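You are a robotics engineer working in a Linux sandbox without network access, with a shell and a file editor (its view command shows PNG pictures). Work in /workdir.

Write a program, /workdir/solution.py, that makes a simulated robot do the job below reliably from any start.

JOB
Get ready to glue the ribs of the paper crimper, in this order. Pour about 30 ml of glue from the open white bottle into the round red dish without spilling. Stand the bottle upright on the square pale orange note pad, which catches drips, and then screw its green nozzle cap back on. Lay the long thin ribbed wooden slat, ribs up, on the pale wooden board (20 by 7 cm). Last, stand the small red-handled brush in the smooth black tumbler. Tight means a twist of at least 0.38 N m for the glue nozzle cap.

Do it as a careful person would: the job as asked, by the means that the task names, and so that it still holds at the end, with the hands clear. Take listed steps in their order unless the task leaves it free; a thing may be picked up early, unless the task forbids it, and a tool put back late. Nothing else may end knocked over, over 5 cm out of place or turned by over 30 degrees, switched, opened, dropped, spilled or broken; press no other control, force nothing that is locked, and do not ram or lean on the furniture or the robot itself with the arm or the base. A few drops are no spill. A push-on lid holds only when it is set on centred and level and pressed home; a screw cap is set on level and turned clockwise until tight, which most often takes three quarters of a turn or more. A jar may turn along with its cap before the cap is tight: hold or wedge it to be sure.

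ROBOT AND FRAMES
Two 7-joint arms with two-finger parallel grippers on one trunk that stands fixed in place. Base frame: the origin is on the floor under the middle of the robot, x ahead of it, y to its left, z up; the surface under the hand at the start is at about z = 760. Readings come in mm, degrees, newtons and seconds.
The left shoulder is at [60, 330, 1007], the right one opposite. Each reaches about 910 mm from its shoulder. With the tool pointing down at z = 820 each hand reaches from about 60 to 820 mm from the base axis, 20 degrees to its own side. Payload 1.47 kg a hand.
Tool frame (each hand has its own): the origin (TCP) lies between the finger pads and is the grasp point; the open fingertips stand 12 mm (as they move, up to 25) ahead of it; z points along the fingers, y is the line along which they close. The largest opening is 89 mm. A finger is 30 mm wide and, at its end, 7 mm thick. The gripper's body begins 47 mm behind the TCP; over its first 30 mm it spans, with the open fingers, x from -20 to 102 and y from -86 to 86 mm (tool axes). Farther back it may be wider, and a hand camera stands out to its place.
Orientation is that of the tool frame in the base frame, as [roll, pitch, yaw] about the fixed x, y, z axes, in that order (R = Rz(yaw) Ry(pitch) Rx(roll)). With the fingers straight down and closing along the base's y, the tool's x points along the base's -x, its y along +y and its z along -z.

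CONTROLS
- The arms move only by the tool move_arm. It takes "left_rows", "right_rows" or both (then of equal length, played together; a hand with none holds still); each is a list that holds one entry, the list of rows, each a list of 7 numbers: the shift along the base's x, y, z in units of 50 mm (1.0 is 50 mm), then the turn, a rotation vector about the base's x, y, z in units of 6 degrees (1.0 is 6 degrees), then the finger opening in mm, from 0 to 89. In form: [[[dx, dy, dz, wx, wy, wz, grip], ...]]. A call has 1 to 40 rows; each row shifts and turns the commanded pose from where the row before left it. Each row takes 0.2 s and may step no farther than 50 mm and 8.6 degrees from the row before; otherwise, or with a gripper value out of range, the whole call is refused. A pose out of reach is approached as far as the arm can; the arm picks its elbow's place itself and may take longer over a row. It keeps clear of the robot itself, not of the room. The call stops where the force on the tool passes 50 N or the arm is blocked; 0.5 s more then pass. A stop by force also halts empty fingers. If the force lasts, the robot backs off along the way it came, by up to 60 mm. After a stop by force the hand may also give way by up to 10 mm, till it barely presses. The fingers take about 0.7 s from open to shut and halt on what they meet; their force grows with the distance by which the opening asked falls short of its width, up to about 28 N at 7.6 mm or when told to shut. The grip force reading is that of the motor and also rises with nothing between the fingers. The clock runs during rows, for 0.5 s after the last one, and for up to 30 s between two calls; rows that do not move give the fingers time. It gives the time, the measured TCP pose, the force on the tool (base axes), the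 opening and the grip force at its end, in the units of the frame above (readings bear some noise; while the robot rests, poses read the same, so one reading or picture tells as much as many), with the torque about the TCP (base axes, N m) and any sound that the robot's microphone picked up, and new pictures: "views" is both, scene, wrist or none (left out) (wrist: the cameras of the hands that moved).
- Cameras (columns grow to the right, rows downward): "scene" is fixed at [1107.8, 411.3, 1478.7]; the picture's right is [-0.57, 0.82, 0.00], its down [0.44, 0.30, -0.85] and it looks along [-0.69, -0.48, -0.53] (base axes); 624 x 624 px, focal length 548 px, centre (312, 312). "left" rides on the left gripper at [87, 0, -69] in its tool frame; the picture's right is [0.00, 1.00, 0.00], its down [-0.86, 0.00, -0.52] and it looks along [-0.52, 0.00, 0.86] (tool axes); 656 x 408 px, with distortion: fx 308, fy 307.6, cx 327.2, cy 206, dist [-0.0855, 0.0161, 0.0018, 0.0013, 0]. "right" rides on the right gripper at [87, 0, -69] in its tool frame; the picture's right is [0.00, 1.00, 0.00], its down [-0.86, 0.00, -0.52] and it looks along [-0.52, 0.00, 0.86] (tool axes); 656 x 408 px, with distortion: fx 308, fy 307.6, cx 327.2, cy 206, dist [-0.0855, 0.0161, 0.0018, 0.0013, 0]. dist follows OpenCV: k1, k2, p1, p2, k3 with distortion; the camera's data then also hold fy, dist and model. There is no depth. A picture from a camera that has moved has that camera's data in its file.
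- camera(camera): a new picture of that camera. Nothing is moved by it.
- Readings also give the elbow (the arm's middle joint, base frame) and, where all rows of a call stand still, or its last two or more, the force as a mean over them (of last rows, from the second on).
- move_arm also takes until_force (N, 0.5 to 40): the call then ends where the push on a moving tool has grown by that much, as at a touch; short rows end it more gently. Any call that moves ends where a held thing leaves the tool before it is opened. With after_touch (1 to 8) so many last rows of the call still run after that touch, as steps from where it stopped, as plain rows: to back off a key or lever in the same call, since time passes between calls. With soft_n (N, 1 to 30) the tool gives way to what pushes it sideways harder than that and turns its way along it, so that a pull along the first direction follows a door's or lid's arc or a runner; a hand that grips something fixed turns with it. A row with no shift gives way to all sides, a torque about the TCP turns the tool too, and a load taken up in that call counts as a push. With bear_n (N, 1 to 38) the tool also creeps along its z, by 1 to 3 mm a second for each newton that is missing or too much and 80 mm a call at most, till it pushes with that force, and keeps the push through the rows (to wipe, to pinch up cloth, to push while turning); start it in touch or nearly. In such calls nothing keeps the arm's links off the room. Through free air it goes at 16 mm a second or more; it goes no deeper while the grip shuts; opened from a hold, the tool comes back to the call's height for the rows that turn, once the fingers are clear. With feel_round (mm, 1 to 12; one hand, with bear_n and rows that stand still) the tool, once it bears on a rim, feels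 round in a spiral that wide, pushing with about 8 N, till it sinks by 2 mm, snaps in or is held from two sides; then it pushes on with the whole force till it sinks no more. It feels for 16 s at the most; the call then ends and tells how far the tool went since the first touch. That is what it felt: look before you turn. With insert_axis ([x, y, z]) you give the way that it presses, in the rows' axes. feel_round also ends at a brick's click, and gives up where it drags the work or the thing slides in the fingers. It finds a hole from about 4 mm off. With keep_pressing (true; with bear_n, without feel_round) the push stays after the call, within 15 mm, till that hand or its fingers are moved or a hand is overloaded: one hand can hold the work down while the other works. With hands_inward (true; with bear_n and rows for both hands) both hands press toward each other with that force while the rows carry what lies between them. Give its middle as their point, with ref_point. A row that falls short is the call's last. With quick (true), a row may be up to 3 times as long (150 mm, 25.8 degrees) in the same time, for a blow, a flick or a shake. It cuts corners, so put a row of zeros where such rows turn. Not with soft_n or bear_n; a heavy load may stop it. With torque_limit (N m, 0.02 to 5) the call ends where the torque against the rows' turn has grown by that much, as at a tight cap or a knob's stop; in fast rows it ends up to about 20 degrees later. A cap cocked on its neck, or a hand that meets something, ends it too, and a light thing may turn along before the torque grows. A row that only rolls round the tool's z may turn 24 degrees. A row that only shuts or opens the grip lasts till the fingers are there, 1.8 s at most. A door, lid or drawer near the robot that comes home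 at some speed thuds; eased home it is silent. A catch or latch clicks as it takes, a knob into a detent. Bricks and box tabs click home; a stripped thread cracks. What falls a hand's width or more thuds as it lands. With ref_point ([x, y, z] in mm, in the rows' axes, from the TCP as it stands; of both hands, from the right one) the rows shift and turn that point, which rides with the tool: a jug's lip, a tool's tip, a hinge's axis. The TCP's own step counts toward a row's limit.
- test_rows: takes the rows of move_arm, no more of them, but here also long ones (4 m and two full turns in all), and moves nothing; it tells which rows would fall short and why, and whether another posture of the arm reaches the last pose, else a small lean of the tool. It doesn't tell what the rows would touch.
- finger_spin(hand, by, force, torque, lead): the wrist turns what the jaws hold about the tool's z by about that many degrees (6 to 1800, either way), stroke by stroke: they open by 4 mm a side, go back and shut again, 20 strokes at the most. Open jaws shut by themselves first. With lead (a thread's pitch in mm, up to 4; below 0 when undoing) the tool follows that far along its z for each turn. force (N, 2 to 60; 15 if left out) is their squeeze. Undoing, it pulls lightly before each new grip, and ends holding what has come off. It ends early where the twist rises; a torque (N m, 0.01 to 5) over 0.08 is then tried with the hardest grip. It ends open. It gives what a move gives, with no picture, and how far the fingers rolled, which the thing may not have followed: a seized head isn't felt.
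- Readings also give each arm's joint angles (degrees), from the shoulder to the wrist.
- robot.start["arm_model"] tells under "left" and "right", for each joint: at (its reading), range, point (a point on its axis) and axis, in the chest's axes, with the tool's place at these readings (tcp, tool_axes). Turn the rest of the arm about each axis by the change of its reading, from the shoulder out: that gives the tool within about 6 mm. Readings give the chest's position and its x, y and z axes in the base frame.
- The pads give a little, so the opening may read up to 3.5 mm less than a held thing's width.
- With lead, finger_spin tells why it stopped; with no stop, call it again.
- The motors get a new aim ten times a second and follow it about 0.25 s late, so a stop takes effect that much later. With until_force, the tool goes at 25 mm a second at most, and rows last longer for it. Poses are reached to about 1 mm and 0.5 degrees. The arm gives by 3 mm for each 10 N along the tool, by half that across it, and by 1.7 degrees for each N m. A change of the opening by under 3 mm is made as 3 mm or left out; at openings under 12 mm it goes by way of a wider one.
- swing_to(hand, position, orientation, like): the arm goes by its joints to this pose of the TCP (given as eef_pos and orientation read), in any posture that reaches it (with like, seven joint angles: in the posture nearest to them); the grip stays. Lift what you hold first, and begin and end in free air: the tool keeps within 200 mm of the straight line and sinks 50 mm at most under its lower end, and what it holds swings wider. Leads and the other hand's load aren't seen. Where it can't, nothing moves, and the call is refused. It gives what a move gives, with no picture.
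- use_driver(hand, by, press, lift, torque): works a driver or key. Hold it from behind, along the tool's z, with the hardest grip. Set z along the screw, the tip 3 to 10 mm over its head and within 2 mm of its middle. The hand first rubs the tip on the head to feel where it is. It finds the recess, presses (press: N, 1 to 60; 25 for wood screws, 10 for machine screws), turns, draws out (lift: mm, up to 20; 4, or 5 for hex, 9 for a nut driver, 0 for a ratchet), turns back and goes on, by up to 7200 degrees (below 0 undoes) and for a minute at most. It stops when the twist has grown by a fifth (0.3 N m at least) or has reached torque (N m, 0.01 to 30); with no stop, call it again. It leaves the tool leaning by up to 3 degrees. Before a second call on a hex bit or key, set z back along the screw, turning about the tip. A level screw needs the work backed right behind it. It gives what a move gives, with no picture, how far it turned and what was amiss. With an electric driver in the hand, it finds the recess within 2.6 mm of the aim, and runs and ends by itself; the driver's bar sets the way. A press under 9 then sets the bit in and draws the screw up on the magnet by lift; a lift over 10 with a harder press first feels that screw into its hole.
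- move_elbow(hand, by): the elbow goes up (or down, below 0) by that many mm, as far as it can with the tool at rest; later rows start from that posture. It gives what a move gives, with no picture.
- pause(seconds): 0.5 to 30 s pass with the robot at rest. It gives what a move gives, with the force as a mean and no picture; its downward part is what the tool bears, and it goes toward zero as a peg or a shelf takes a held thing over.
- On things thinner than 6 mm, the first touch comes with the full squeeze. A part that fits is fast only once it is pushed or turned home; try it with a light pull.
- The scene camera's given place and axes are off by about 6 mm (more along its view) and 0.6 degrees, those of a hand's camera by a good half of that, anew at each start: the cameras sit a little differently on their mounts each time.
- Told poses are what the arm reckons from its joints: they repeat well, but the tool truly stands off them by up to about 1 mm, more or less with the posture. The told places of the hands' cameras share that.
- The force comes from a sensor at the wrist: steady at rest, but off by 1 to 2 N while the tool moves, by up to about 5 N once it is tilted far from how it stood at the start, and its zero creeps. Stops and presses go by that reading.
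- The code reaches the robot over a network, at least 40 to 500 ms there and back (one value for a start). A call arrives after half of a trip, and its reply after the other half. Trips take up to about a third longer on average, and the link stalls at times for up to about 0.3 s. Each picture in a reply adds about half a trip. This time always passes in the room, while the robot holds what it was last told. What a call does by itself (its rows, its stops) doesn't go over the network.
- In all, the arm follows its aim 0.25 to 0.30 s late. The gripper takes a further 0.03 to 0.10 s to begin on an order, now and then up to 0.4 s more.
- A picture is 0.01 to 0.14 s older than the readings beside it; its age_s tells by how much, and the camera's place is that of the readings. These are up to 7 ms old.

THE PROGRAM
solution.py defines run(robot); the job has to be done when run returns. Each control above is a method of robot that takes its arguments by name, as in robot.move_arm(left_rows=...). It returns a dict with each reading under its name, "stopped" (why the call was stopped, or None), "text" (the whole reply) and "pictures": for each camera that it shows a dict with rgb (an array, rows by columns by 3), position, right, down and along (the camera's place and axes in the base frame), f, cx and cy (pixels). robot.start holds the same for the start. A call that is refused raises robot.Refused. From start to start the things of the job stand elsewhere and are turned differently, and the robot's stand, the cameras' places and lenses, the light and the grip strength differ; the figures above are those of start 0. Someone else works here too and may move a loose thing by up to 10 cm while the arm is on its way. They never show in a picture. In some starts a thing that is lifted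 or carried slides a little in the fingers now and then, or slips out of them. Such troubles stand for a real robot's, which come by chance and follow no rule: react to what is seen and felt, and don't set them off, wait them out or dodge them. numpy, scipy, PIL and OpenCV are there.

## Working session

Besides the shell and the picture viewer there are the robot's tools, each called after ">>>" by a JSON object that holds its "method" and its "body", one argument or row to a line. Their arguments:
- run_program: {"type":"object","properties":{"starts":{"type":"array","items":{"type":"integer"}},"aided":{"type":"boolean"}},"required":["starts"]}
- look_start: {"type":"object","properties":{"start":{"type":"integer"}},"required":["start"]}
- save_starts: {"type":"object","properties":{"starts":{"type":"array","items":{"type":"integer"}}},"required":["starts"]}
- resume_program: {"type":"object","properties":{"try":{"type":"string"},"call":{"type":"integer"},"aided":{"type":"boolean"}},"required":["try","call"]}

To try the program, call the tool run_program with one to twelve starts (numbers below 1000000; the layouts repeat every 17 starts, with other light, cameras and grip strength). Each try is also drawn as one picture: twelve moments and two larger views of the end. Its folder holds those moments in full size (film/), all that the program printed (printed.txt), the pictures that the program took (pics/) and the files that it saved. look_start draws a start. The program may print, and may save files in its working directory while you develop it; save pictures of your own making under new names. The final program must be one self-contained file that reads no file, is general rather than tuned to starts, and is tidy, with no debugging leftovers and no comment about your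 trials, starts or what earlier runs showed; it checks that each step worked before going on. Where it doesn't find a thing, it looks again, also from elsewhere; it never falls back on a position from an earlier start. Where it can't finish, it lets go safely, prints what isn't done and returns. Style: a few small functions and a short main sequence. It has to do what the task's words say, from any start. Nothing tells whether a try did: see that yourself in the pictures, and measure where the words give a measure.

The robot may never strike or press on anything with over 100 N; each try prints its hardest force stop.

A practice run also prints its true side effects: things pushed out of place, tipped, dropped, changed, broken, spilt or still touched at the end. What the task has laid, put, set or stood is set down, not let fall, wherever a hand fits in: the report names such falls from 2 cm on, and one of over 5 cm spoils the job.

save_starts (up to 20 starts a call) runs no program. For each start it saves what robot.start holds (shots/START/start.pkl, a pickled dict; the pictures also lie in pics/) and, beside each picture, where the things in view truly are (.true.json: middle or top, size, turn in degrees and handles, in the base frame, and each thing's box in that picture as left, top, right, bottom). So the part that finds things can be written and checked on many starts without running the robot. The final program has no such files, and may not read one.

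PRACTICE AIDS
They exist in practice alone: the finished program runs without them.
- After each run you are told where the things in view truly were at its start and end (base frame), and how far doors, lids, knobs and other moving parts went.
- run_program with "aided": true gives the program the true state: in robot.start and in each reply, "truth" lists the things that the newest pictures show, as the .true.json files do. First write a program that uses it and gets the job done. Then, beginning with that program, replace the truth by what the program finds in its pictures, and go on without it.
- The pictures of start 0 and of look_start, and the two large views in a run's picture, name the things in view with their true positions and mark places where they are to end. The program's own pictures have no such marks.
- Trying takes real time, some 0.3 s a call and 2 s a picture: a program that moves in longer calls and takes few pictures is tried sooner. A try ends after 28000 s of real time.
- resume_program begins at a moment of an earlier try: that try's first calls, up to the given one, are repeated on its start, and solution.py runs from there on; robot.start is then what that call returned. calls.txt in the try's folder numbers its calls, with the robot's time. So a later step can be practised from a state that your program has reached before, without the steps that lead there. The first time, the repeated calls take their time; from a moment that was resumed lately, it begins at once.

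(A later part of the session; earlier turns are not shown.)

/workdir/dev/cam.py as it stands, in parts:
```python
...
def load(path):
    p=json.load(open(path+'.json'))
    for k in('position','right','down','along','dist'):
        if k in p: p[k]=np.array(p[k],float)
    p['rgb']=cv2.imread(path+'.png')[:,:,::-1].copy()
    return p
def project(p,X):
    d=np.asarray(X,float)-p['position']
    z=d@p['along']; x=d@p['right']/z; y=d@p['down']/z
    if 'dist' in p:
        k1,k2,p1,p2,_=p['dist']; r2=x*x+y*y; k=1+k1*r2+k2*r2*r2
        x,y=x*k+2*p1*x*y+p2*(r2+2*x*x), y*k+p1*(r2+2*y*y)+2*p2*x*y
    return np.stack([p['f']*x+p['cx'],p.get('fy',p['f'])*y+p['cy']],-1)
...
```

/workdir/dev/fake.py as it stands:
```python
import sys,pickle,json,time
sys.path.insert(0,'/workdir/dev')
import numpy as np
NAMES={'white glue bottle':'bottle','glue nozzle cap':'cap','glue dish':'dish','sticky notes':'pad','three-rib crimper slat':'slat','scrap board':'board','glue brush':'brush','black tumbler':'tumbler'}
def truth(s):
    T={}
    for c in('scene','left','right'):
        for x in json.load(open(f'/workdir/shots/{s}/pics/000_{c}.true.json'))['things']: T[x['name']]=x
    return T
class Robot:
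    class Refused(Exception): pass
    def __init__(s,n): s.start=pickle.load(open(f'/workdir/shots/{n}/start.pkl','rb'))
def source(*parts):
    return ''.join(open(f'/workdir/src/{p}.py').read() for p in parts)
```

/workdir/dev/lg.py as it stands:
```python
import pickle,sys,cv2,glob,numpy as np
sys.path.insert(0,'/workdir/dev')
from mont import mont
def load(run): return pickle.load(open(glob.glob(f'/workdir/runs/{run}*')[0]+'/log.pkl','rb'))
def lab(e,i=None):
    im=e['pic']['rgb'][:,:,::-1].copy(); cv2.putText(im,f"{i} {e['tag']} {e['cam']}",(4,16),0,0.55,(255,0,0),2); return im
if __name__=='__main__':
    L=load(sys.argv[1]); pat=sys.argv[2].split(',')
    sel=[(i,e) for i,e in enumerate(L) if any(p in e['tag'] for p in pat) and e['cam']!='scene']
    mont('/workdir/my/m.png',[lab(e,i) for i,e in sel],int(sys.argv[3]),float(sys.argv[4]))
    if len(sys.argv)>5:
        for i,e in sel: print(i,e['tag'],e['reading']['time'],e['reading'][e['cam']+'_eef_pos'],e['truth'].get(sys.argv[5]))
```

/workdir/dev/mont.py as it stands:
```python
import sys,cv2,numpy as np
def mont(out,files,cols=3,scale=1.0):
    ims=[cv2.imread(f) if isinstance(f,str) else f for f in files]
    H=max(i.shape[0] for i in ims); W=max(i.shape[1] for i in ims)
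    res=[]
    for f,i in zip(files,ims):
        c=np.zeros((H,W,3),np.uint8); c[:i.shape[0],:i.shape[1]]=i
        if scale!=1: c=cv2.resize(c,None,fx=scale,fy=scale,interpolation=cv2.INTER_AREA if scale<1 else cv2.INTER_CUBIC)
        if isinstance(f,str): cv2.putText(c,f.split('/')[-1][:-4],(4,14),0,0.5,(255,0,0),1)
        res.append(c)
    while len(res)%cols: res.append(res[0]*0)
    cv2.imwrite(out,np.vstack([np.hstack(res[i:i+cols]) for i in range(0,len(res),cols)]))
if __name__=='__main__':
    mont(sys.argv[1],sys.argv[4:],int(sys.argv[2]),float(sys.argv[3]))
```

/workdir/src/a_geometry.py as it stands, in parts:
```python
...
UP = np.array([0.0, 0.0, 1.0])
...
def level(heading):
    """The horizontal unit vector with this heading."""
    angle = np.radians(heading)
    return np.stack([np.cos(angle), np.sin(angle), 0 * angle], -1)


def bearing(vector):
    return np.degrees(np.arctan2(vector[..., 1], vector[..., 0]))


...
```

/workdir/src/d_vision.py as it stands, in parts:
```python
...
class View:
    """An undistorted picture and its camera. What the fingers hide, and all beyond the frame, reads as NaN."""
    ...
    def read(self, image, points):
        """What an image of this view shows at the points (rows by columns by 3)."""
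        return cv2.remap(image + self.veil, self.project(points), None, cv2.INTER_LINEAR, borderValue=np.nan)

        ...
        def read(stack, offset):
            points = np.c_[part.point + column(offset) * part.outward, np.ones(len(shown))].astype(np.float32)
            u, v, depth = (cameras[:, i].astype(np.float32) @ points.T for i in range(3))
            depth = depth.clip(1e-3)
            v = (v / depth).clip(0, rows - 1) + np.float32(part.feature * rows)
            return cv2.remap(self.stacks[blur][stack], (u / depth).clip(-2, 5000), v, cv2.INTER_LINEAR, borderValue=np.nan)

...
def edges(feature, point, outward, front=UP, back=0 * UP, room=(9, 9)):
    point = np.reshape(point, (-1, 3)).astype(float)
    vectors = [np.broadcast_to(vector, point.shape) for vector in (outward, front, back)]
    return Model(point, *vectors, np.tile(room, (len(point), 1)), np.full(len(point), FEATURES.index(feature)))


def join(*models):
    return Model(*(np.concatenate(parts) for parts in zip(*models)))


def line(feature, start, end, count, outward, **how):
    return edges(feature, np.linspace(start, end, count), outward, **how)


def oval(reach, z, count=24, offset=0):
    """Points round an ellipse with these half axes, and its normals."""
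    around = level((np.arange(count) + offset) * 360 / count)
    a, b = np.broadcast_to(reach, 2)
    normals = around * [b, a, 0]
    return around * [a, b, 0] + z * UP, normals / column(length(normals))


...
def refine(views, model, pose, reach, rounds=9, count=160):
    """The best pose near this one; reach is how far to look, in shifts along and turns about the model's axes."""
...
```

View /workdir/my/m.png

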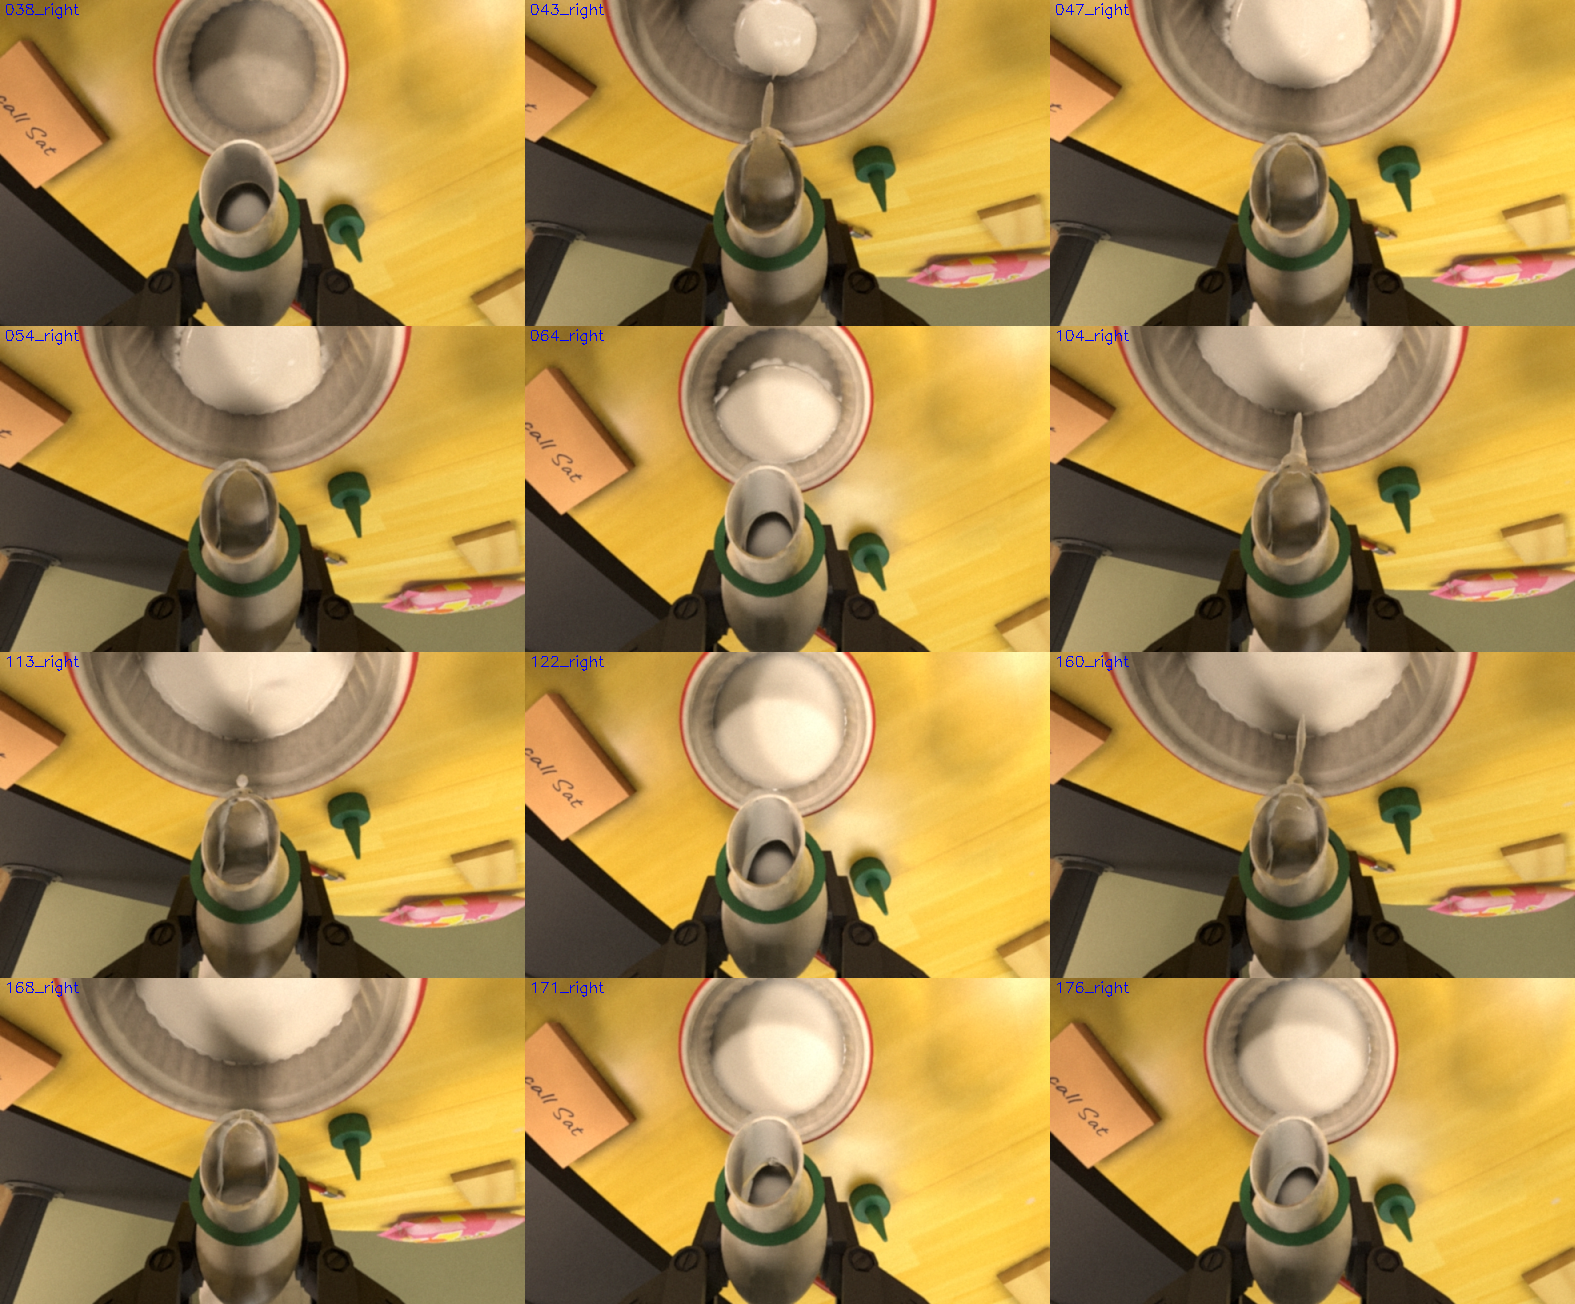

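```bash
cd /workdir/dev && cat > g1.py <<'E'
from v0 import *
import cam
RIM=join(edges("white",*oval(42.5,46.5,72),room=(1.5,1.5)),edges("red",*oval(45.5,46,72),room=(1.2,9)))
ims=[]
def unwrap(v,foot,az,zs):
    r=np.interp(zs,[4,46],[34.5,41.0]); P=foot+level(az)[None]*r[:,None,None]+zs[:,None,None]*UP
    return P
for name in '038_right 047_right 054_right 064_right 065_left 104_right 113_right 122_right 123_left 160_right 168_right 176_right 177_left 037_left'.split():
    p=cam.load(f'/workdir/runs/005_start12/pics/{name}'); v=View(p)
    f=refine([v],RIM,(np.array([411,86,760.]),np.eye(3)),(8,8,8,0,0,0),12)
    az=bearing(f.position-v.position)+np.arange(-180,180,1.5); zs=np.arange(56,-8,-0.25); P=unwrap(v,f.position,az,zs)
    im=cv2.remap(v.rgb,v.project(P),None,cv2.INTER_LINEAR)[:,:,::-1].clip(0,255).astype(np.uint8); im=cv2.resize(im,None,fx=1.5,fy=1.5)
    for z in range(0,50,5): y=int((56-z)*6); cv2.line(im,(0,y),(8,y),(255,0,0),1); cv2.line(im,(178,y),(182,y),(255,0,0),1); cv2.putText(im,str(z),(10,y+3),0,0.35,(255,0,0),1)
    cv2.putText(im,name,(100,14),0,0.5,(255,0,0),1); ims.append(im)
    print(name,(f.position-[411,86,760]).round(1),round(f.score,2),(v.position-f.position).round())
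mont('/workdir/my/m.png',ims,4)
E
python g1.py
```

```text
038_right [-6.3 -0.8 -1. ] 0.64 [ 11.   9. 162.]
047_right [-6.9 -1.3  1.6] 0.54 [ 25.  31. 111.]
054_right [-6.9 -1.3  1.5] 0.54 [ 25.  31. 111.]
064_right [-6.4 -0.6 -1. ] 0.64 [ 12.  10. 162.]
065_left [1.6 3.6 2.9] 0.54 [ 10. 150. 192.]
104_right [-6.8 -1.8  1.7] 0.52 [ 26.  33. 106.]
113_right [-6.9 -1.8  1.7] 0.51 [ 26.  33. 106.]
122_right [-6.2 -0.7 -1.3] 0.64 [ 12.  10. 162.]
123_left [1.6 3.7 3. ] 0.54 [ 10. 150. 192.]
160_right [-6.8 -1.4  2. ] 0.52 [ 27.  34. 101.]
168_right [-6.8 -1.4  2.1] 0.51 [ 27.  34. 101.]
176_right [-6.4 -0.6 -1. ] 0.63 [ 13.  10. 162.]
177_left [1.5 3.6 2.8] 0.54 [ 10. 150. 192.]
037_left [1.7 3.8 2.4] 0.53 [ 10. 150. 192.]
```

View /workdir/my/m.png

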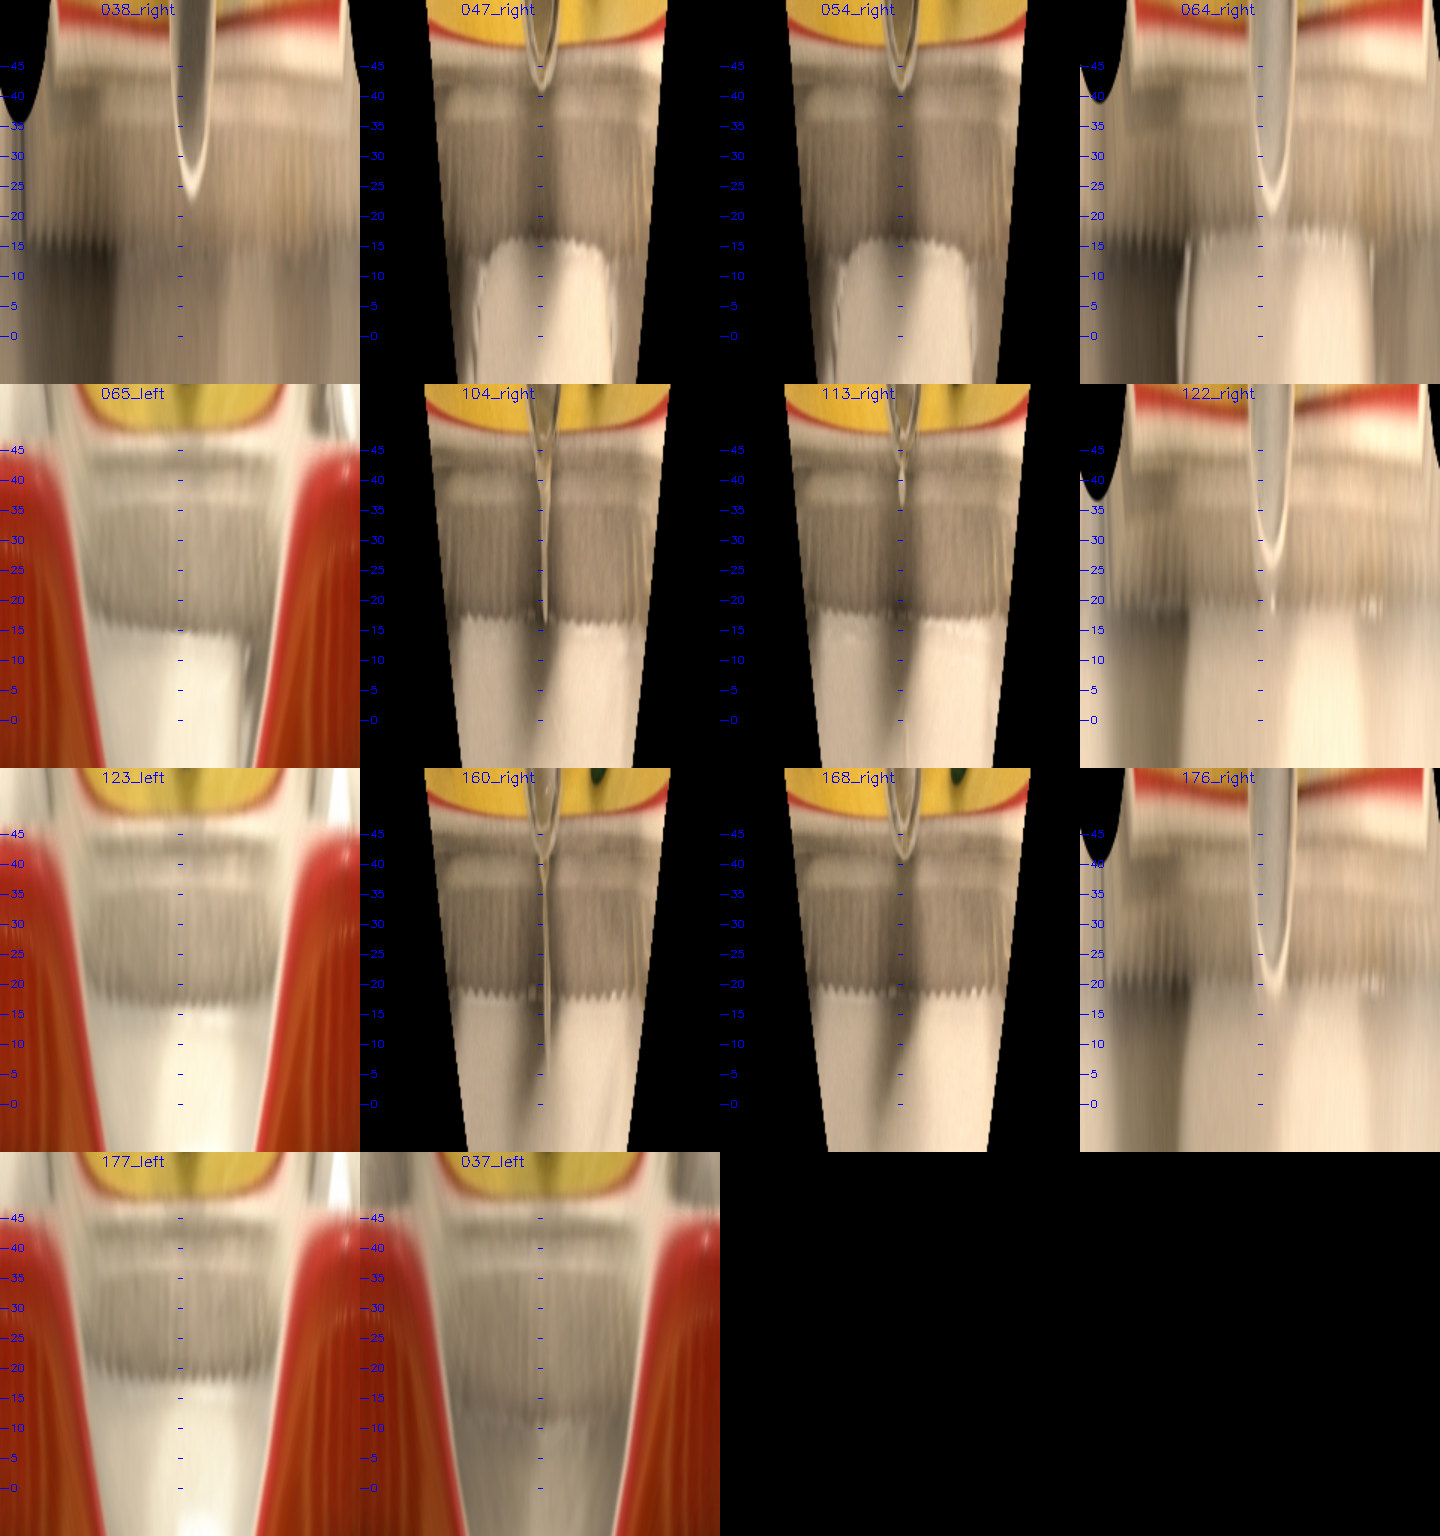

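```bash
cd /workdir && grep -n "stroke\|touch\|regrip" runs/006_start22/printed.txt | cut -c1-200; cat dev/p2.py; python - <<'E'
import json
for f in ('runs/006_start22/calls.txt',):
    print(open(f).read()[:600])
E
ls runs/006_start22
```

```text
14:touch right t 54.6 [369.5, 104.3, 903.2] [179.8, -0.2, 137.8] F [0.5, -0.5, 0.8] T [0.0, 0.01, 0.0] w 29.6 28.1 q [2.4, 27.5, 59.8, 107.2, -27.0, 60.8, -64.8] stopped in row 13 (right hand): the fo
15:touch left t 54.6 [370.5, 94.2, 812.2] [-179.9, -72.0, 92.7] F [0.1, 0.3, 0.0] T [0.01, 0.03, 0.04] w 40.0 28.3 q [85.2, 55.4, -36.4, 92.3, -11.4, 99.9, 142.0] stopped in row 13 (right hand): the f
17:stroke0 right t 58.5 [370.2, 104.8, 902.2] [179.9, 0.0, 48.0] F [1.2, -1.5, 4.9] T [0.08, -0.13, 0.02] w 29.6 27.9 q [16.6, 20.7, 42.4, 107.5, -16.4, 58.0, 17.9] None []
20:regrip right t 64.4 [368.8, 104.6, 899.3] [179.9, 0.2, 138.2] F [0.5, 0.0, 0.3] T [0.02, 0.03, 0.01] w 29.3 27.6 q [4.0, 27.1, 58.0, 107.3, -26.7, 60.4, -65.3] None []
21:stroke1 right t 68.2 [370.1, 105.0, 898.3] [-180.0, -0.1, 47.9] F [0.5, -0.6, 4.2] T [-0.13, 0.06, 0.03] w 29.3 28.2 q [17.7, 20.6, 40.9, 107.9, -16.0, 57.2, 17.6] None []
24:regrip right t 74.0 [368.8, 104.5, 894.2] [-179.7, 0.4, 138.2] F [0.7, 0.4, 0.0] T [0.03, 0.01, 0.02] w 29.3 28.0 q [6.6, 26.4, 54.9, 107.3, -25.2, 59.7, -66.3] None []
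25:stroke2 right t 77.8 [369.7, 104.9, 893.2] [-179.9, -0.3, 58.0] F [0.5, 0.4, 0.1] T [0.03, 0.0, -0.18] w 29.3 28.0 q [18.3, 20.6, 40.1, 108.6, -15.7, 56.0, 7.3] stopped in row 15 (right hand): the 
32:touch left t 102.1 [701.0, 67.5, 786.4] [180.0, 11.5, 90.2] F [0.1, 0.6, 0.3] T [-0.08, 0.03, 0.0] w 36.0 0.2 q [-3.5, 60.7, 38.4, 67.0, -26.0, 57.7, 120.9] stopped in row 6 (left hand): the force 
44:touch left t 128.7 [356.8, -188.2, 793.9] [179.9, -10.3, -112.3] F [0.4, 0.5, 0.4] T [-0.11, 0.03, 0.0] w 35.7 0.2 q [24.9, 40.0, 37.7, 102.7, -22.6, 40.3, -40.9] stopped in row 3 (left hand): the 
from fake import *
exec(source('a_geometry','b_planner','c_bot','routes'))
PARK={'left':[ 20,-40,-10,125,-10,80,90],'right':[20,-40,-10,125,-10,80,90]}
def setup(s):
    b=Bot(Robot(s)); T=truth(s)
    for k,n in NAMES.items():
        x=T[k]; b.things[n]=Thing(np.array([*x['centre'][:2],760.]),x['yaw'])
    for h,sg in(('left',1),('right',-1)):
        pl=b.plans([h],lambda hd:{'poses':[(np.array([330,sg*520,1100.]),attitude(hd,90))]},{'hd':[0]},count=200)[0]
        b.reading[h+'_joint angles']=pl.joints
    return b
def show(tag,f):
    t=time.time()
    try:
        pl=f()[0]; print(f'  {tag:6s} {time.time()-t:.1f}s cost {pl.cost:.2f} {pl.hand}',{k:int(v) for k,v in pl.choice.items()},pl.joints.round().astype(int)); return pl
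    except Trouble as e: print('  ',tag,'FAIL',time.time()-t)
if __name__=='__main__':
  for s in range(17):
    b=setup(s); t=b.things; print(s)
    pl=show('bottle',lambda:b.plans(HANDS,*bottle_route(t['bottle'],t['dish'],t['pad']),handled='bottle',into='dish',count=1200))
    if pl:
        c=pl.choice; t['bottle']=Thing(t['pad'].foot+10*UP,t['bottle'].yaw+c['to_dish']+c['to_pad'])
    else: t['bottle']=Thing(t['pad'].foot+10*UP,0)
    pl=show('hold',lambda:b.plans(HANDS,*hold_route(t['bottle']),handled='bottle',count=400))
    if pl:
        o=other_hand(pl.hand)
        show('cap',lambda:b.plans([o],*pinch_route(t['cap'].foot+26*UP),opening=60,handled='cap',count=400))
        keep=dict(b.reading); b.reading[pl.hand+'_joint angles']=pl.last; b.reading[pl.hand+'_width']=40
        cap=t.pop('cap')
        show('screw',lambda:b.plans([o],*screw_route(t['bottle'].foot+130*UP,90),opening=38,handled='bottle',count=400))
        b.reading=keep
    show('slat',lambda:b.plans(HANDS,*slat_route(t['slat'],t['board']),opening=45,count=600))
    for d in(0,180):
        show('brush',lambda:b.plans(HANDS,*brush_route(Thing(t['brush'].foot,t['brush'].yaw+d),t['tumbler']),opening=45,into='tumbler',count=600))
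1 4.7 s swing_to
2 4.8 s camera
3 9.5 s swing_to
4 9.6 s camera
5 11.6 s swing_to
6 11.7 s camera
7 13.7 s swing_to
8 13.7 s camera
9 15.3 s swing_to
10 15.4 s camera
11 17.1 s swing_to
12 17.2 s camera
13 17.4 s camera
14 19.6 s swing_to
15 21.8 s swing_to
16 24.3 s swing_to
17 24.4 s camera
18 25.6 s move_arm
19 25.7 s camera
20 27.4 s move_arm
21 27.5 s camera
22 28.7 s move_arm
23 28.8 s camera
24 30.8 s move_arm
25 30.9 s camera
26 33.6 s swing_to
27 37.3 s swing_to
28 37.4 s camera
29 39.0 s move_arm
30 39.1 s camera
31 40.6 s move_arm
32 40.7 s camera
33 42.5 s move_arm
34 42.5 s camera
calls.txt
film
film.png
log.pkl
pics
printed.txt
solution.py
```

```bash
cd /workdir && ls -la . src dev && cat build.sh && cat src/a_geometry.py src/b_planner.py
```

```text
.:
total 68
drwxr-xr-x 10 agent agent  4096 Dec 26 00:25 .
drwxr-xr-x 22 root  root   4096 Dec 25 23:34 ..
drwxr-xr-x  2 agent agent  4096 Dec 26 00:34 __pycache__
-rwxr-xr-x  1 agent agent   149 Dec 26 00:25 build.sh
drwxr-xr-x  2 agent agent  4096 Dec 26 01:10 dev
drwxr-xr-x  2 agent agent  4096 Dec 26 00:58 my
drwxr-xr-x  2 agent agent  4096 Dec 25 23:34 pics
drwxr-xr-x 20 agent agent  4096 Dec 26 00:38 runs
drwxr-xr-x 19 agent agent  4096 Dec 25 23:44 shots
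-rw-r--r--  1 agent agent 23960 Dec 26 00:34 solution.py
drwxr-xr-x  2 agent agent  4096 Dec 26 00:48 src
drwxr-xr-x  3 agent agent  4096 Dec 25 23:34 start0

dev:
total 132
drwxr-xr-x  2 agent agent 4096 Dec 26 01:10 .
drwxr-xr-x 10 agent agent 4096 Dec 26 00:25 ..
-rw-r--r--  1 agent agent 2478 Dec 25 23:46 base.py
-rw-r--r--  1 agent agent 1403 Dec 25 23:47 cam.py
-rw-r--r--  1 agent agent 1411 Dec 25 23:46 e1.py
-rw-r--r--  1 agent agent 2152 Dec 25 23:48 e2.py
-rw-r--r--  1 agent agent 2296 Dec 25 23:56 e3.py
-rw-r--r--  1 agent agent 2659 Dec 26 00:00 e4.py
-rw-r--r--  1 agent agent 1027 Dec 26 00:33 f1.py
-rw-r--r--  1 agent agent 1125 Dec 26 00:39 f2.py
-rw-r--r--  1 agent agent  688 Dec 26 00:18 fake.py
-rw-r--r--  1 agent agent 1208 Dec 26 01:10 g1.py
-rw-r--r--  1 agent agent 1208 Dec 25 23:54 kin.py
-rw-r--r--  1 agent agent  747 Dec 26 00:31 lg.py
-rw-r--r--  1 agent agent  776 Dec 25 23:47 mont.py
-rw-r--r--  1 agent agent  574 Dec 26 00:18 p1.py
-rw-r--r--  1 agent agent 1959 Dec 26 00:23 p2.py
-rw-r--r--  1 agent agent 1192 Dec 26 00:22 p3.py
-rw-r--r--  1 agent agent 1923 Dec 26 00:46 s1.py
-rw-r--r--  1 agent agent  891 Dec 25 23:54 t1.py
-rw-r--r--  1 agent agent  879 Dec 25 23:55 t2.py
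-rw-r--r--  1 agent agent 1634 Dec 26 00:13 t3.py
-rw-r--r--  1 agent agent 2993 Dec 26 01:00 v0.py
-rw-r--r--  1 agent agent  500 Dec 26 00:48 v1.py
-rw-r--r--  1 agent agent  822 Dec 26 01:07 v10.py
-rw-r--r--  1 agent agent  863 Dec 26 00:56 v2.py
-rw-r--r--  1 agent agent  494 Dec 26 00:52 v3.py
-rw-r--r--  1 agent agent 1203 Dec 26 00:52 v4.py
-rw-r--r--  1 agent agent 1470 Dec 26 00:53 v5.py
-rw-r--r--  1 agent agent 3040 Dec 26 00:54 v6.py
-rw-r--r--  1 agent agent 1427 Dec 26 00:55 v7.py
-rw-r--r--  1 agent agent  638 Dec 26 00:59 v8.py
-rw-r--r--  1 agent agent  783 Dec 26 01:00 v9.py

src:
total 76
drwxr-xr-x  2 agent agent  4096 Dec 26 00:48 .
drwxr-xr-x 10 agent agent  4096 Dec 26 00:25 ..
-rw-r--r--  1 agent agent  1896 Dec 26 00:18 a_geometry.py
-rw-r--r--  1 agent agent 10178 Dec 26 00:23 b_planner.py
-rw-r--r--  1 agent agent  4140 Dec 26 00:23 c_bot.py
-rw-r--r--  1 agent agent 16820 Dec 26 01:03 d_vision.py
-rw-r--r--  1 agent agent  1241 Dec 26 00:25 dev_log.py
-rw-r--r--  1 agent agent  5629 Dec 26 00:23 routes.py
-rw-r--r--  1 agent agent  6079 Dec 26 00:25 x1.py
-rw-r--r--  1 agent agent   876 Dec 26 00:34 x2.py
#!/bin/bash
cd /workdir/src; cat $(for p in "$@"; do echo $p.py; done) > ../solution.py; python -m py_compile ../solution.py && wc -l ../solution.py
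"""Gets ready to glue the crimper's ribs: pours glue, caps the bottle, lays out the slat, stands up the brush.

Lengths are in mm and angles in degrees. A pose is a pair (position, rotation matrix) in the base frame.
"""
from collections import namedtuple

import cv2
import numpy as np
from scipy import ndimage, optimize
from scipy.spatial.transform import Rotation

TABLE = 760.0
UP = np.array([0.0, 0.0, 1.0])
HANDS = ("left", "right")
OPEN = 89.0
HOVER = TABLE + 250
RANDOM = np.random.default_rng(0)


class Trouble(Exception):
    """A step did not go as planned and has to be begun again."""


# ---------------------------------------------------------------- geometry

def column(value):
    return np.asarray(value, float)[..., None]


def level(heading):
    """The horizontal unit vector with this heading."""
    angle = np.radians(heading)
    return np.stack([np.cos(angle), np.sin(angle), 0 * angle], -1)


def bearing(vector):
    return np.degrees(np.arctan2(vector[..., 1], vector[..., 0]))


def wrap(angle, period=360):
    return (angle + period / 2) % period - period / 2


def at_height(point, z):
    return point * [1, 1, 0] + column(z) * UP


def attitude(heading, pitch):
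    """Tool axes that point along heading, pitched down, and close horizontally; the camera is above or ahead."""
    ahead, angle = level(heading), column(np.radians(pitch))
    z = np.cos(angle) * ahead - np.sin(angle) * UP
    x = np.sin(angle) * ahead + np.cos(angle) * UP
    return np.stack([x, np.cross(z, x), z], -1)


def turned(axes, vector):
    return np.einsum("...ij,...j->...i", axes, vector)


def turn_between(first, second):
    return Rotation.from_matrix(second @ np.swapaxes(first, -1, -2)).as_rotvec(degrees=True)


def turn_matrix(vector):
    return Rotation.from_rotvec(vector, degrees=True).as_matrix()


def length(vector):
    return np.linalg.norm(vector, axis=-1)


# ---------------------------------------------------------------- arm model and planning

FINGER_BALLS = [(0, 4, 8, 14), (0, 6, -16, 15)]
LINK_BALLS = [(0, 22, -45, 15), (0, 26, -70, 16)]
BODY_BALLS = [(0, 27, -68, 24), (0, -27, -68, 24), (0, 18, -105, 35), (0, -18, -105, 35), (0, 0, -145, 48),
              (-38, 0, -90, 20), (-38, 0, -108, 20), (93, 0, -79, 21), (0, 0, -190, 43), (0, 0, -228, 42),
              (0, 0, -265, 42)]
FINGERS = 2 * len(FINGER_BALLS)
TRUNK = [(-50, 0, 50, 2000), (60, 330, 70, 1000), (60, -330, 70, 1000)]
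STRETCH = 647

Plan = namedtuple("Plan", "cost hand choice joints last")


def tool_balls(opening):
    """Spheres (x, y, z, radius) that cover the gripper, in the tool frame; the fingers come first."""
    jaws = [(x, side * (y + opening / 2), z, r) for x, y, z, r in FINGER_BALLS + LINK_BALLS for side in (1, -1)]
    return np.array(jaws + BODY_BALLS)


class Arm:
    """The kinematics of one arm, for many sets of joint angles at once."""

    def __init__(self, start, hand):
        model, chest = start["arm_model"][hand], np.array(start["chest position"])
        self.sign = 1 if hand == "left" else -1
        self.zero, self.limits = np.array(model["at"]), np.array(model["range"])
        self.points, self.axes = np.array(model["point"]) + chest, np.array(model["axis"])
        self.tcp, self.tool = np.array(model["tcp"]) + chest, np.array(model["tool_axes"]).T

    def forward(self, joints):
        """The tool's position and axes, and a point and the direction of each joint's axis."""
        turn, shift, points, axes = np.tile(np.eye(3), (len(joints), 1, 1)), 0, [], []
        for angle, point, axis in zip((joints - self.zero).T, self.points, self.axes):
            points.append(turn @ point + shift)
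            axes.append(turn @ axis)
            turn = turn @ turn_matrix(column(angle) * axis / length(axis))
            shift = points[-1] - turn @ point
        return turn @ self.tcp + shift, turn @ self.tool, np.stack(points, 1), np.stack(axes, 1)

    def follow(self, joints, position, axes, steps):
        """Moves the joints to a pose with the least motion, as the robot does; gives them and the miss."""
        for _ in range(steps):
            tcp, tool, points, hinges = self.forward(joints)
            miss = np.hstack([position - tcp, 150 * np.cross(tool, axes, axis=1).sum(2)])
            rates = np.concatenate([np.cross(hinges, tcp[:, None] - points), 300 * hinges], 2)
            pull = np.linalg.solve(rates.transpose(0, 2, 1) @ rates + 20 * np.eye(6), miss[..., None])
            step = np.degrees(rates @ pull)[..., 0]
            joints = joints + step / np.maximum(1, abs(step).max(1, keepdims=True) / 40)
        return joints, length(miss) + 1000 * (np.einsum("nij,nij->n", tool, axes) < 2)

    def hull(self, joints, opening):
        """Centres and radii of spheres that cover the gripper and the arm, and the stretch of the arm."""
        tcp, tool, points, hinges = self.forward(joints)
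        shoulder, elbow, wrist = points[:, 1], points[:, 3], points[:, 5]
        upper, knee, fore, side = (self.sign * hinges[:, i] for i in (2, 3, 4, 5))
        links = [(wrist, 48), (wrist + 65 * side, 46), (wrist + 65 * side + 60 * fore, 42),
                 (wrist + 40 * side + 120 * fore, 45), (wrist + 180 * fore, 46), (wrist + 240 * fore, 48),
                 (wrist + 300 * fore, 52), (elbow, 55), (elbow + 65 * knee, 50), (shoulder - 200 * upper, 58),
                 (shoulder - 120 * upper, 62)]
        balls = tool_balls(opening)
        centres = np.concatenate([tcp[:, None] + balls[:, :3] @ tool.transpose(0, 2, 1),
                                  np.stack([centre for centre, _ in links], 1)], 1)
        return centres, np.r_[balls[:, 3], [radius for _, radius in links]], length(wrist - shoulder)


def post_gap(centres, posts):
    """The distance of points from upright cylinders (x, y, radius, top)."""
    gap = np.full(centres.shape[:-1], 999.0)
    for x, y, radius, top in posts:
        out, over = np.hypot(centres[..., 0] - x, centres[..., 1] - y) - radius, centres[..., 2] - top
        gap = np.minimum(gap, np.hypot(out.clip(0), over.clip(0)) + np.maximum(out, over).clip(None, 0))
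    return gap


def ball_gap(centres, radii, others, other_radii):
    squares = (centres ** 2).sum(-1)[..., None] + (others ** 2).sum(-1)[..., None, :]
    apart = np.sqrt((squares - 2 * centres @ np.swapaxes(others, -1, -2)).clip(0))
    return (apart - radii[:, None] - other_radii).min((-1, -2))


def lack(margin, wanted):
    """A cost that is 0 with the wanted margin and 1 with none."""
    return (1 - margin / wanted).clip(0) ** 2


class Planner:
    """Searches for the posture and the free choices with which an arm can follow a route and keep clear."""

    def __init__(self, bot, hand, opening=OPEN, handled=None, into=None):
        self.arm, self.now, self.opening, self.clutter = bot.arms[hand], bot.joints(hand), opening, bot.clutter
        other = other_hand(hand)
        self.other = bot.arms[other].hull(bot.joints(other)[None], bot.reading[other + "_width"])[:2]
        self.posts = bot.posts(name for name in POSTS if name not in (handled, into))
        self.touched = bot.posts([into])

    def strain(self, joints, load=None):
        """How badly postures lack room: 0 is ample, from 10 on something touches."""
        centres, radii, stretch = self.arm.hull(joints, self.opening)
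        body, body_radii, tool = centres[:, FINGERS:], radii[FINGERS:], slice(0, len(radii) - 11)
        solid = (post_gap(centres, self.posts) - radii).min(1)
        solid = np.minimum(solid, (post_gap(centres[:, :-4], TRUNK) - radii[:-4]).min(1) - 10)
        solid = np.minimum(solid, (body[..., 2] - body_radii).min(1) - TABLE)
        solid = np.minimum(solid, ball_gap(centres[:, tool], radii[tool], centres[:, -6:], radii[-6:]))
        near = np.minimum((post_gap(body, self.touched) - body_radii).min(1) + 8, ball_gap(centres, radii, *self.other))
        loose = (self.clutter(centres) - radii).min(1)
        if load is not None:
            solid = np.minimum(solid, (post_gap(load[..., :3], self.posts) - load[..., 3]).min(1))
            loose = np.minimum(loose, (self.clutter(load[..., :3]) - load[..., 3]).min(1))
        spare = np.minimum(joints - self.arm.limits[:, 0], self.arm.limits[:, 1] - joints).min(1)
        return (10 * (lack(solid, 30) + lack(near, 15) + lack(spare - 3, 15) + lack(STRETCH - stretch, 25))
                + np.minimum(4 * lack(loose, 25), 8 - loose.clip(None, 0) / 50))

    def play(self, route, choice, joints, swing):
        """The cost of each choice, with the joints at the route's first and last pose."""
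        count, load = len(joints), route(**choice).get("load")
        poses = [(np.broadcast_to(p, (count, 3)), np.broadcast_to(r, (count, 3, 3))) for p, r in route(**choice)["poses"]]
        cost = np.zeros(count)
        if swing:
            joints, miss = self.arm.follow(joints, *poses[0], 22)
            joints = wrap(joints - self.arm.limits.mean(1)) + self.arm.limits.mean(1)
            cost = np.where(miss < 1, self.strain(joints), 99)
            for share in np.linspace(0.15, 0.85, 6):
                alive = cost < 10
                between = self.now + share * (joints[alive] - self.now)
                cost[alive] = np.maximum(cost[alive], self.strain(between).clip(0, 20) / 4)
        else:
            poses.insert(0, self.arm.forward(joints)[:2])
        first = joints.copy()
        for leg, ((p0, r0), (p1, r1)) in enumerate(zip(poses, poses[1:]), swing):
            shift, turn = p1 - p0, turn_between(r0, r1)
            steps = int(max(length(shift).max() / 70, length(turn).max() / 15)) + 1
            for share in np.arange(1, steps + 1) / steps:
                i = np.flatnonzero(cost < 10)
                if len(i):
                    position, axes = p0[i] + share * shift[i], turn_matrix(share * turn[i]) @ r0[i]
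                    after, miss = self.arm.follow(joints[i], position, axes, 3)
                    balls = None
                    if load is not None and leg in load[0]:
                        balls = np.broadcast_to(load[1], (count,) + load[1].shape[-2:])[i].copy()
                        balls[..., :3] = position[:, None] + balls[..., :3] @ axes.transpose(0, 2, 1)
                    haste = abs(after - joints[i]).max(1) / (8 + length(shift[i]) / steps / 5 + length(turn[i]) / steps)
                    cost[i] = np.maximum(cost[i], self.strain(after, balls) + (miss / 2) ** 2 + 3 * (haste - 1).clip(0) ** 2)
                    joints[i] = after
        effort = abs(first - self.now).sum(1) / 1000 + route(**choice).get("dislike", 0)
        return np.where(cost < 10, cost + effort, np.inf), first, joints

    def search(self, route, options, swing, count):
        """Tries choices at random, then varies the best of them; gives those that work, the best first."""
        choice = {name: RANDOM.choice(values, count) for name, values in options.items()}
        seeds = RANDOM.uniform(*self.arm.limits.T, (count, 7)) * [0.7, 0.5, 0.7, 1, 1, 1, 1]
        seeds[:count // 8 if swing else count] = self.now
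        found = []
        for _ in range(3 if swing else 1):
            cost, first, last = self.play(route, choice, seeds, swing)
            found += [(cost[i], {name: values[i] for name, values in choice.items()}, first[i], last[i])
                      for i in np.argsort(cost)[:12] if cost[i] < np.inf]
            found.sort(key=lambda entry: entry[0])
            if found and found[0][0] < 0.6:
                break
            if found:
                count, parents = 300, [found[i] for i in RANDOM.integers(min(len(found), 12), size=300)]
                seeds = np.array([parent[2] for parent in parents]) + RANDOM.normal(0, 12, (count, 7))
            choice = {name: RANDOM.choice(values, count) for name, values in options.items()}
            for name in choice if found else ():
                choice[name] = np.where(RANDOM.random(count) < 0.3, choice[name], [parent[1][name] for parent in parents])
        return found


def other_hand(hand):
    return HANDS[hand == "left"]
```

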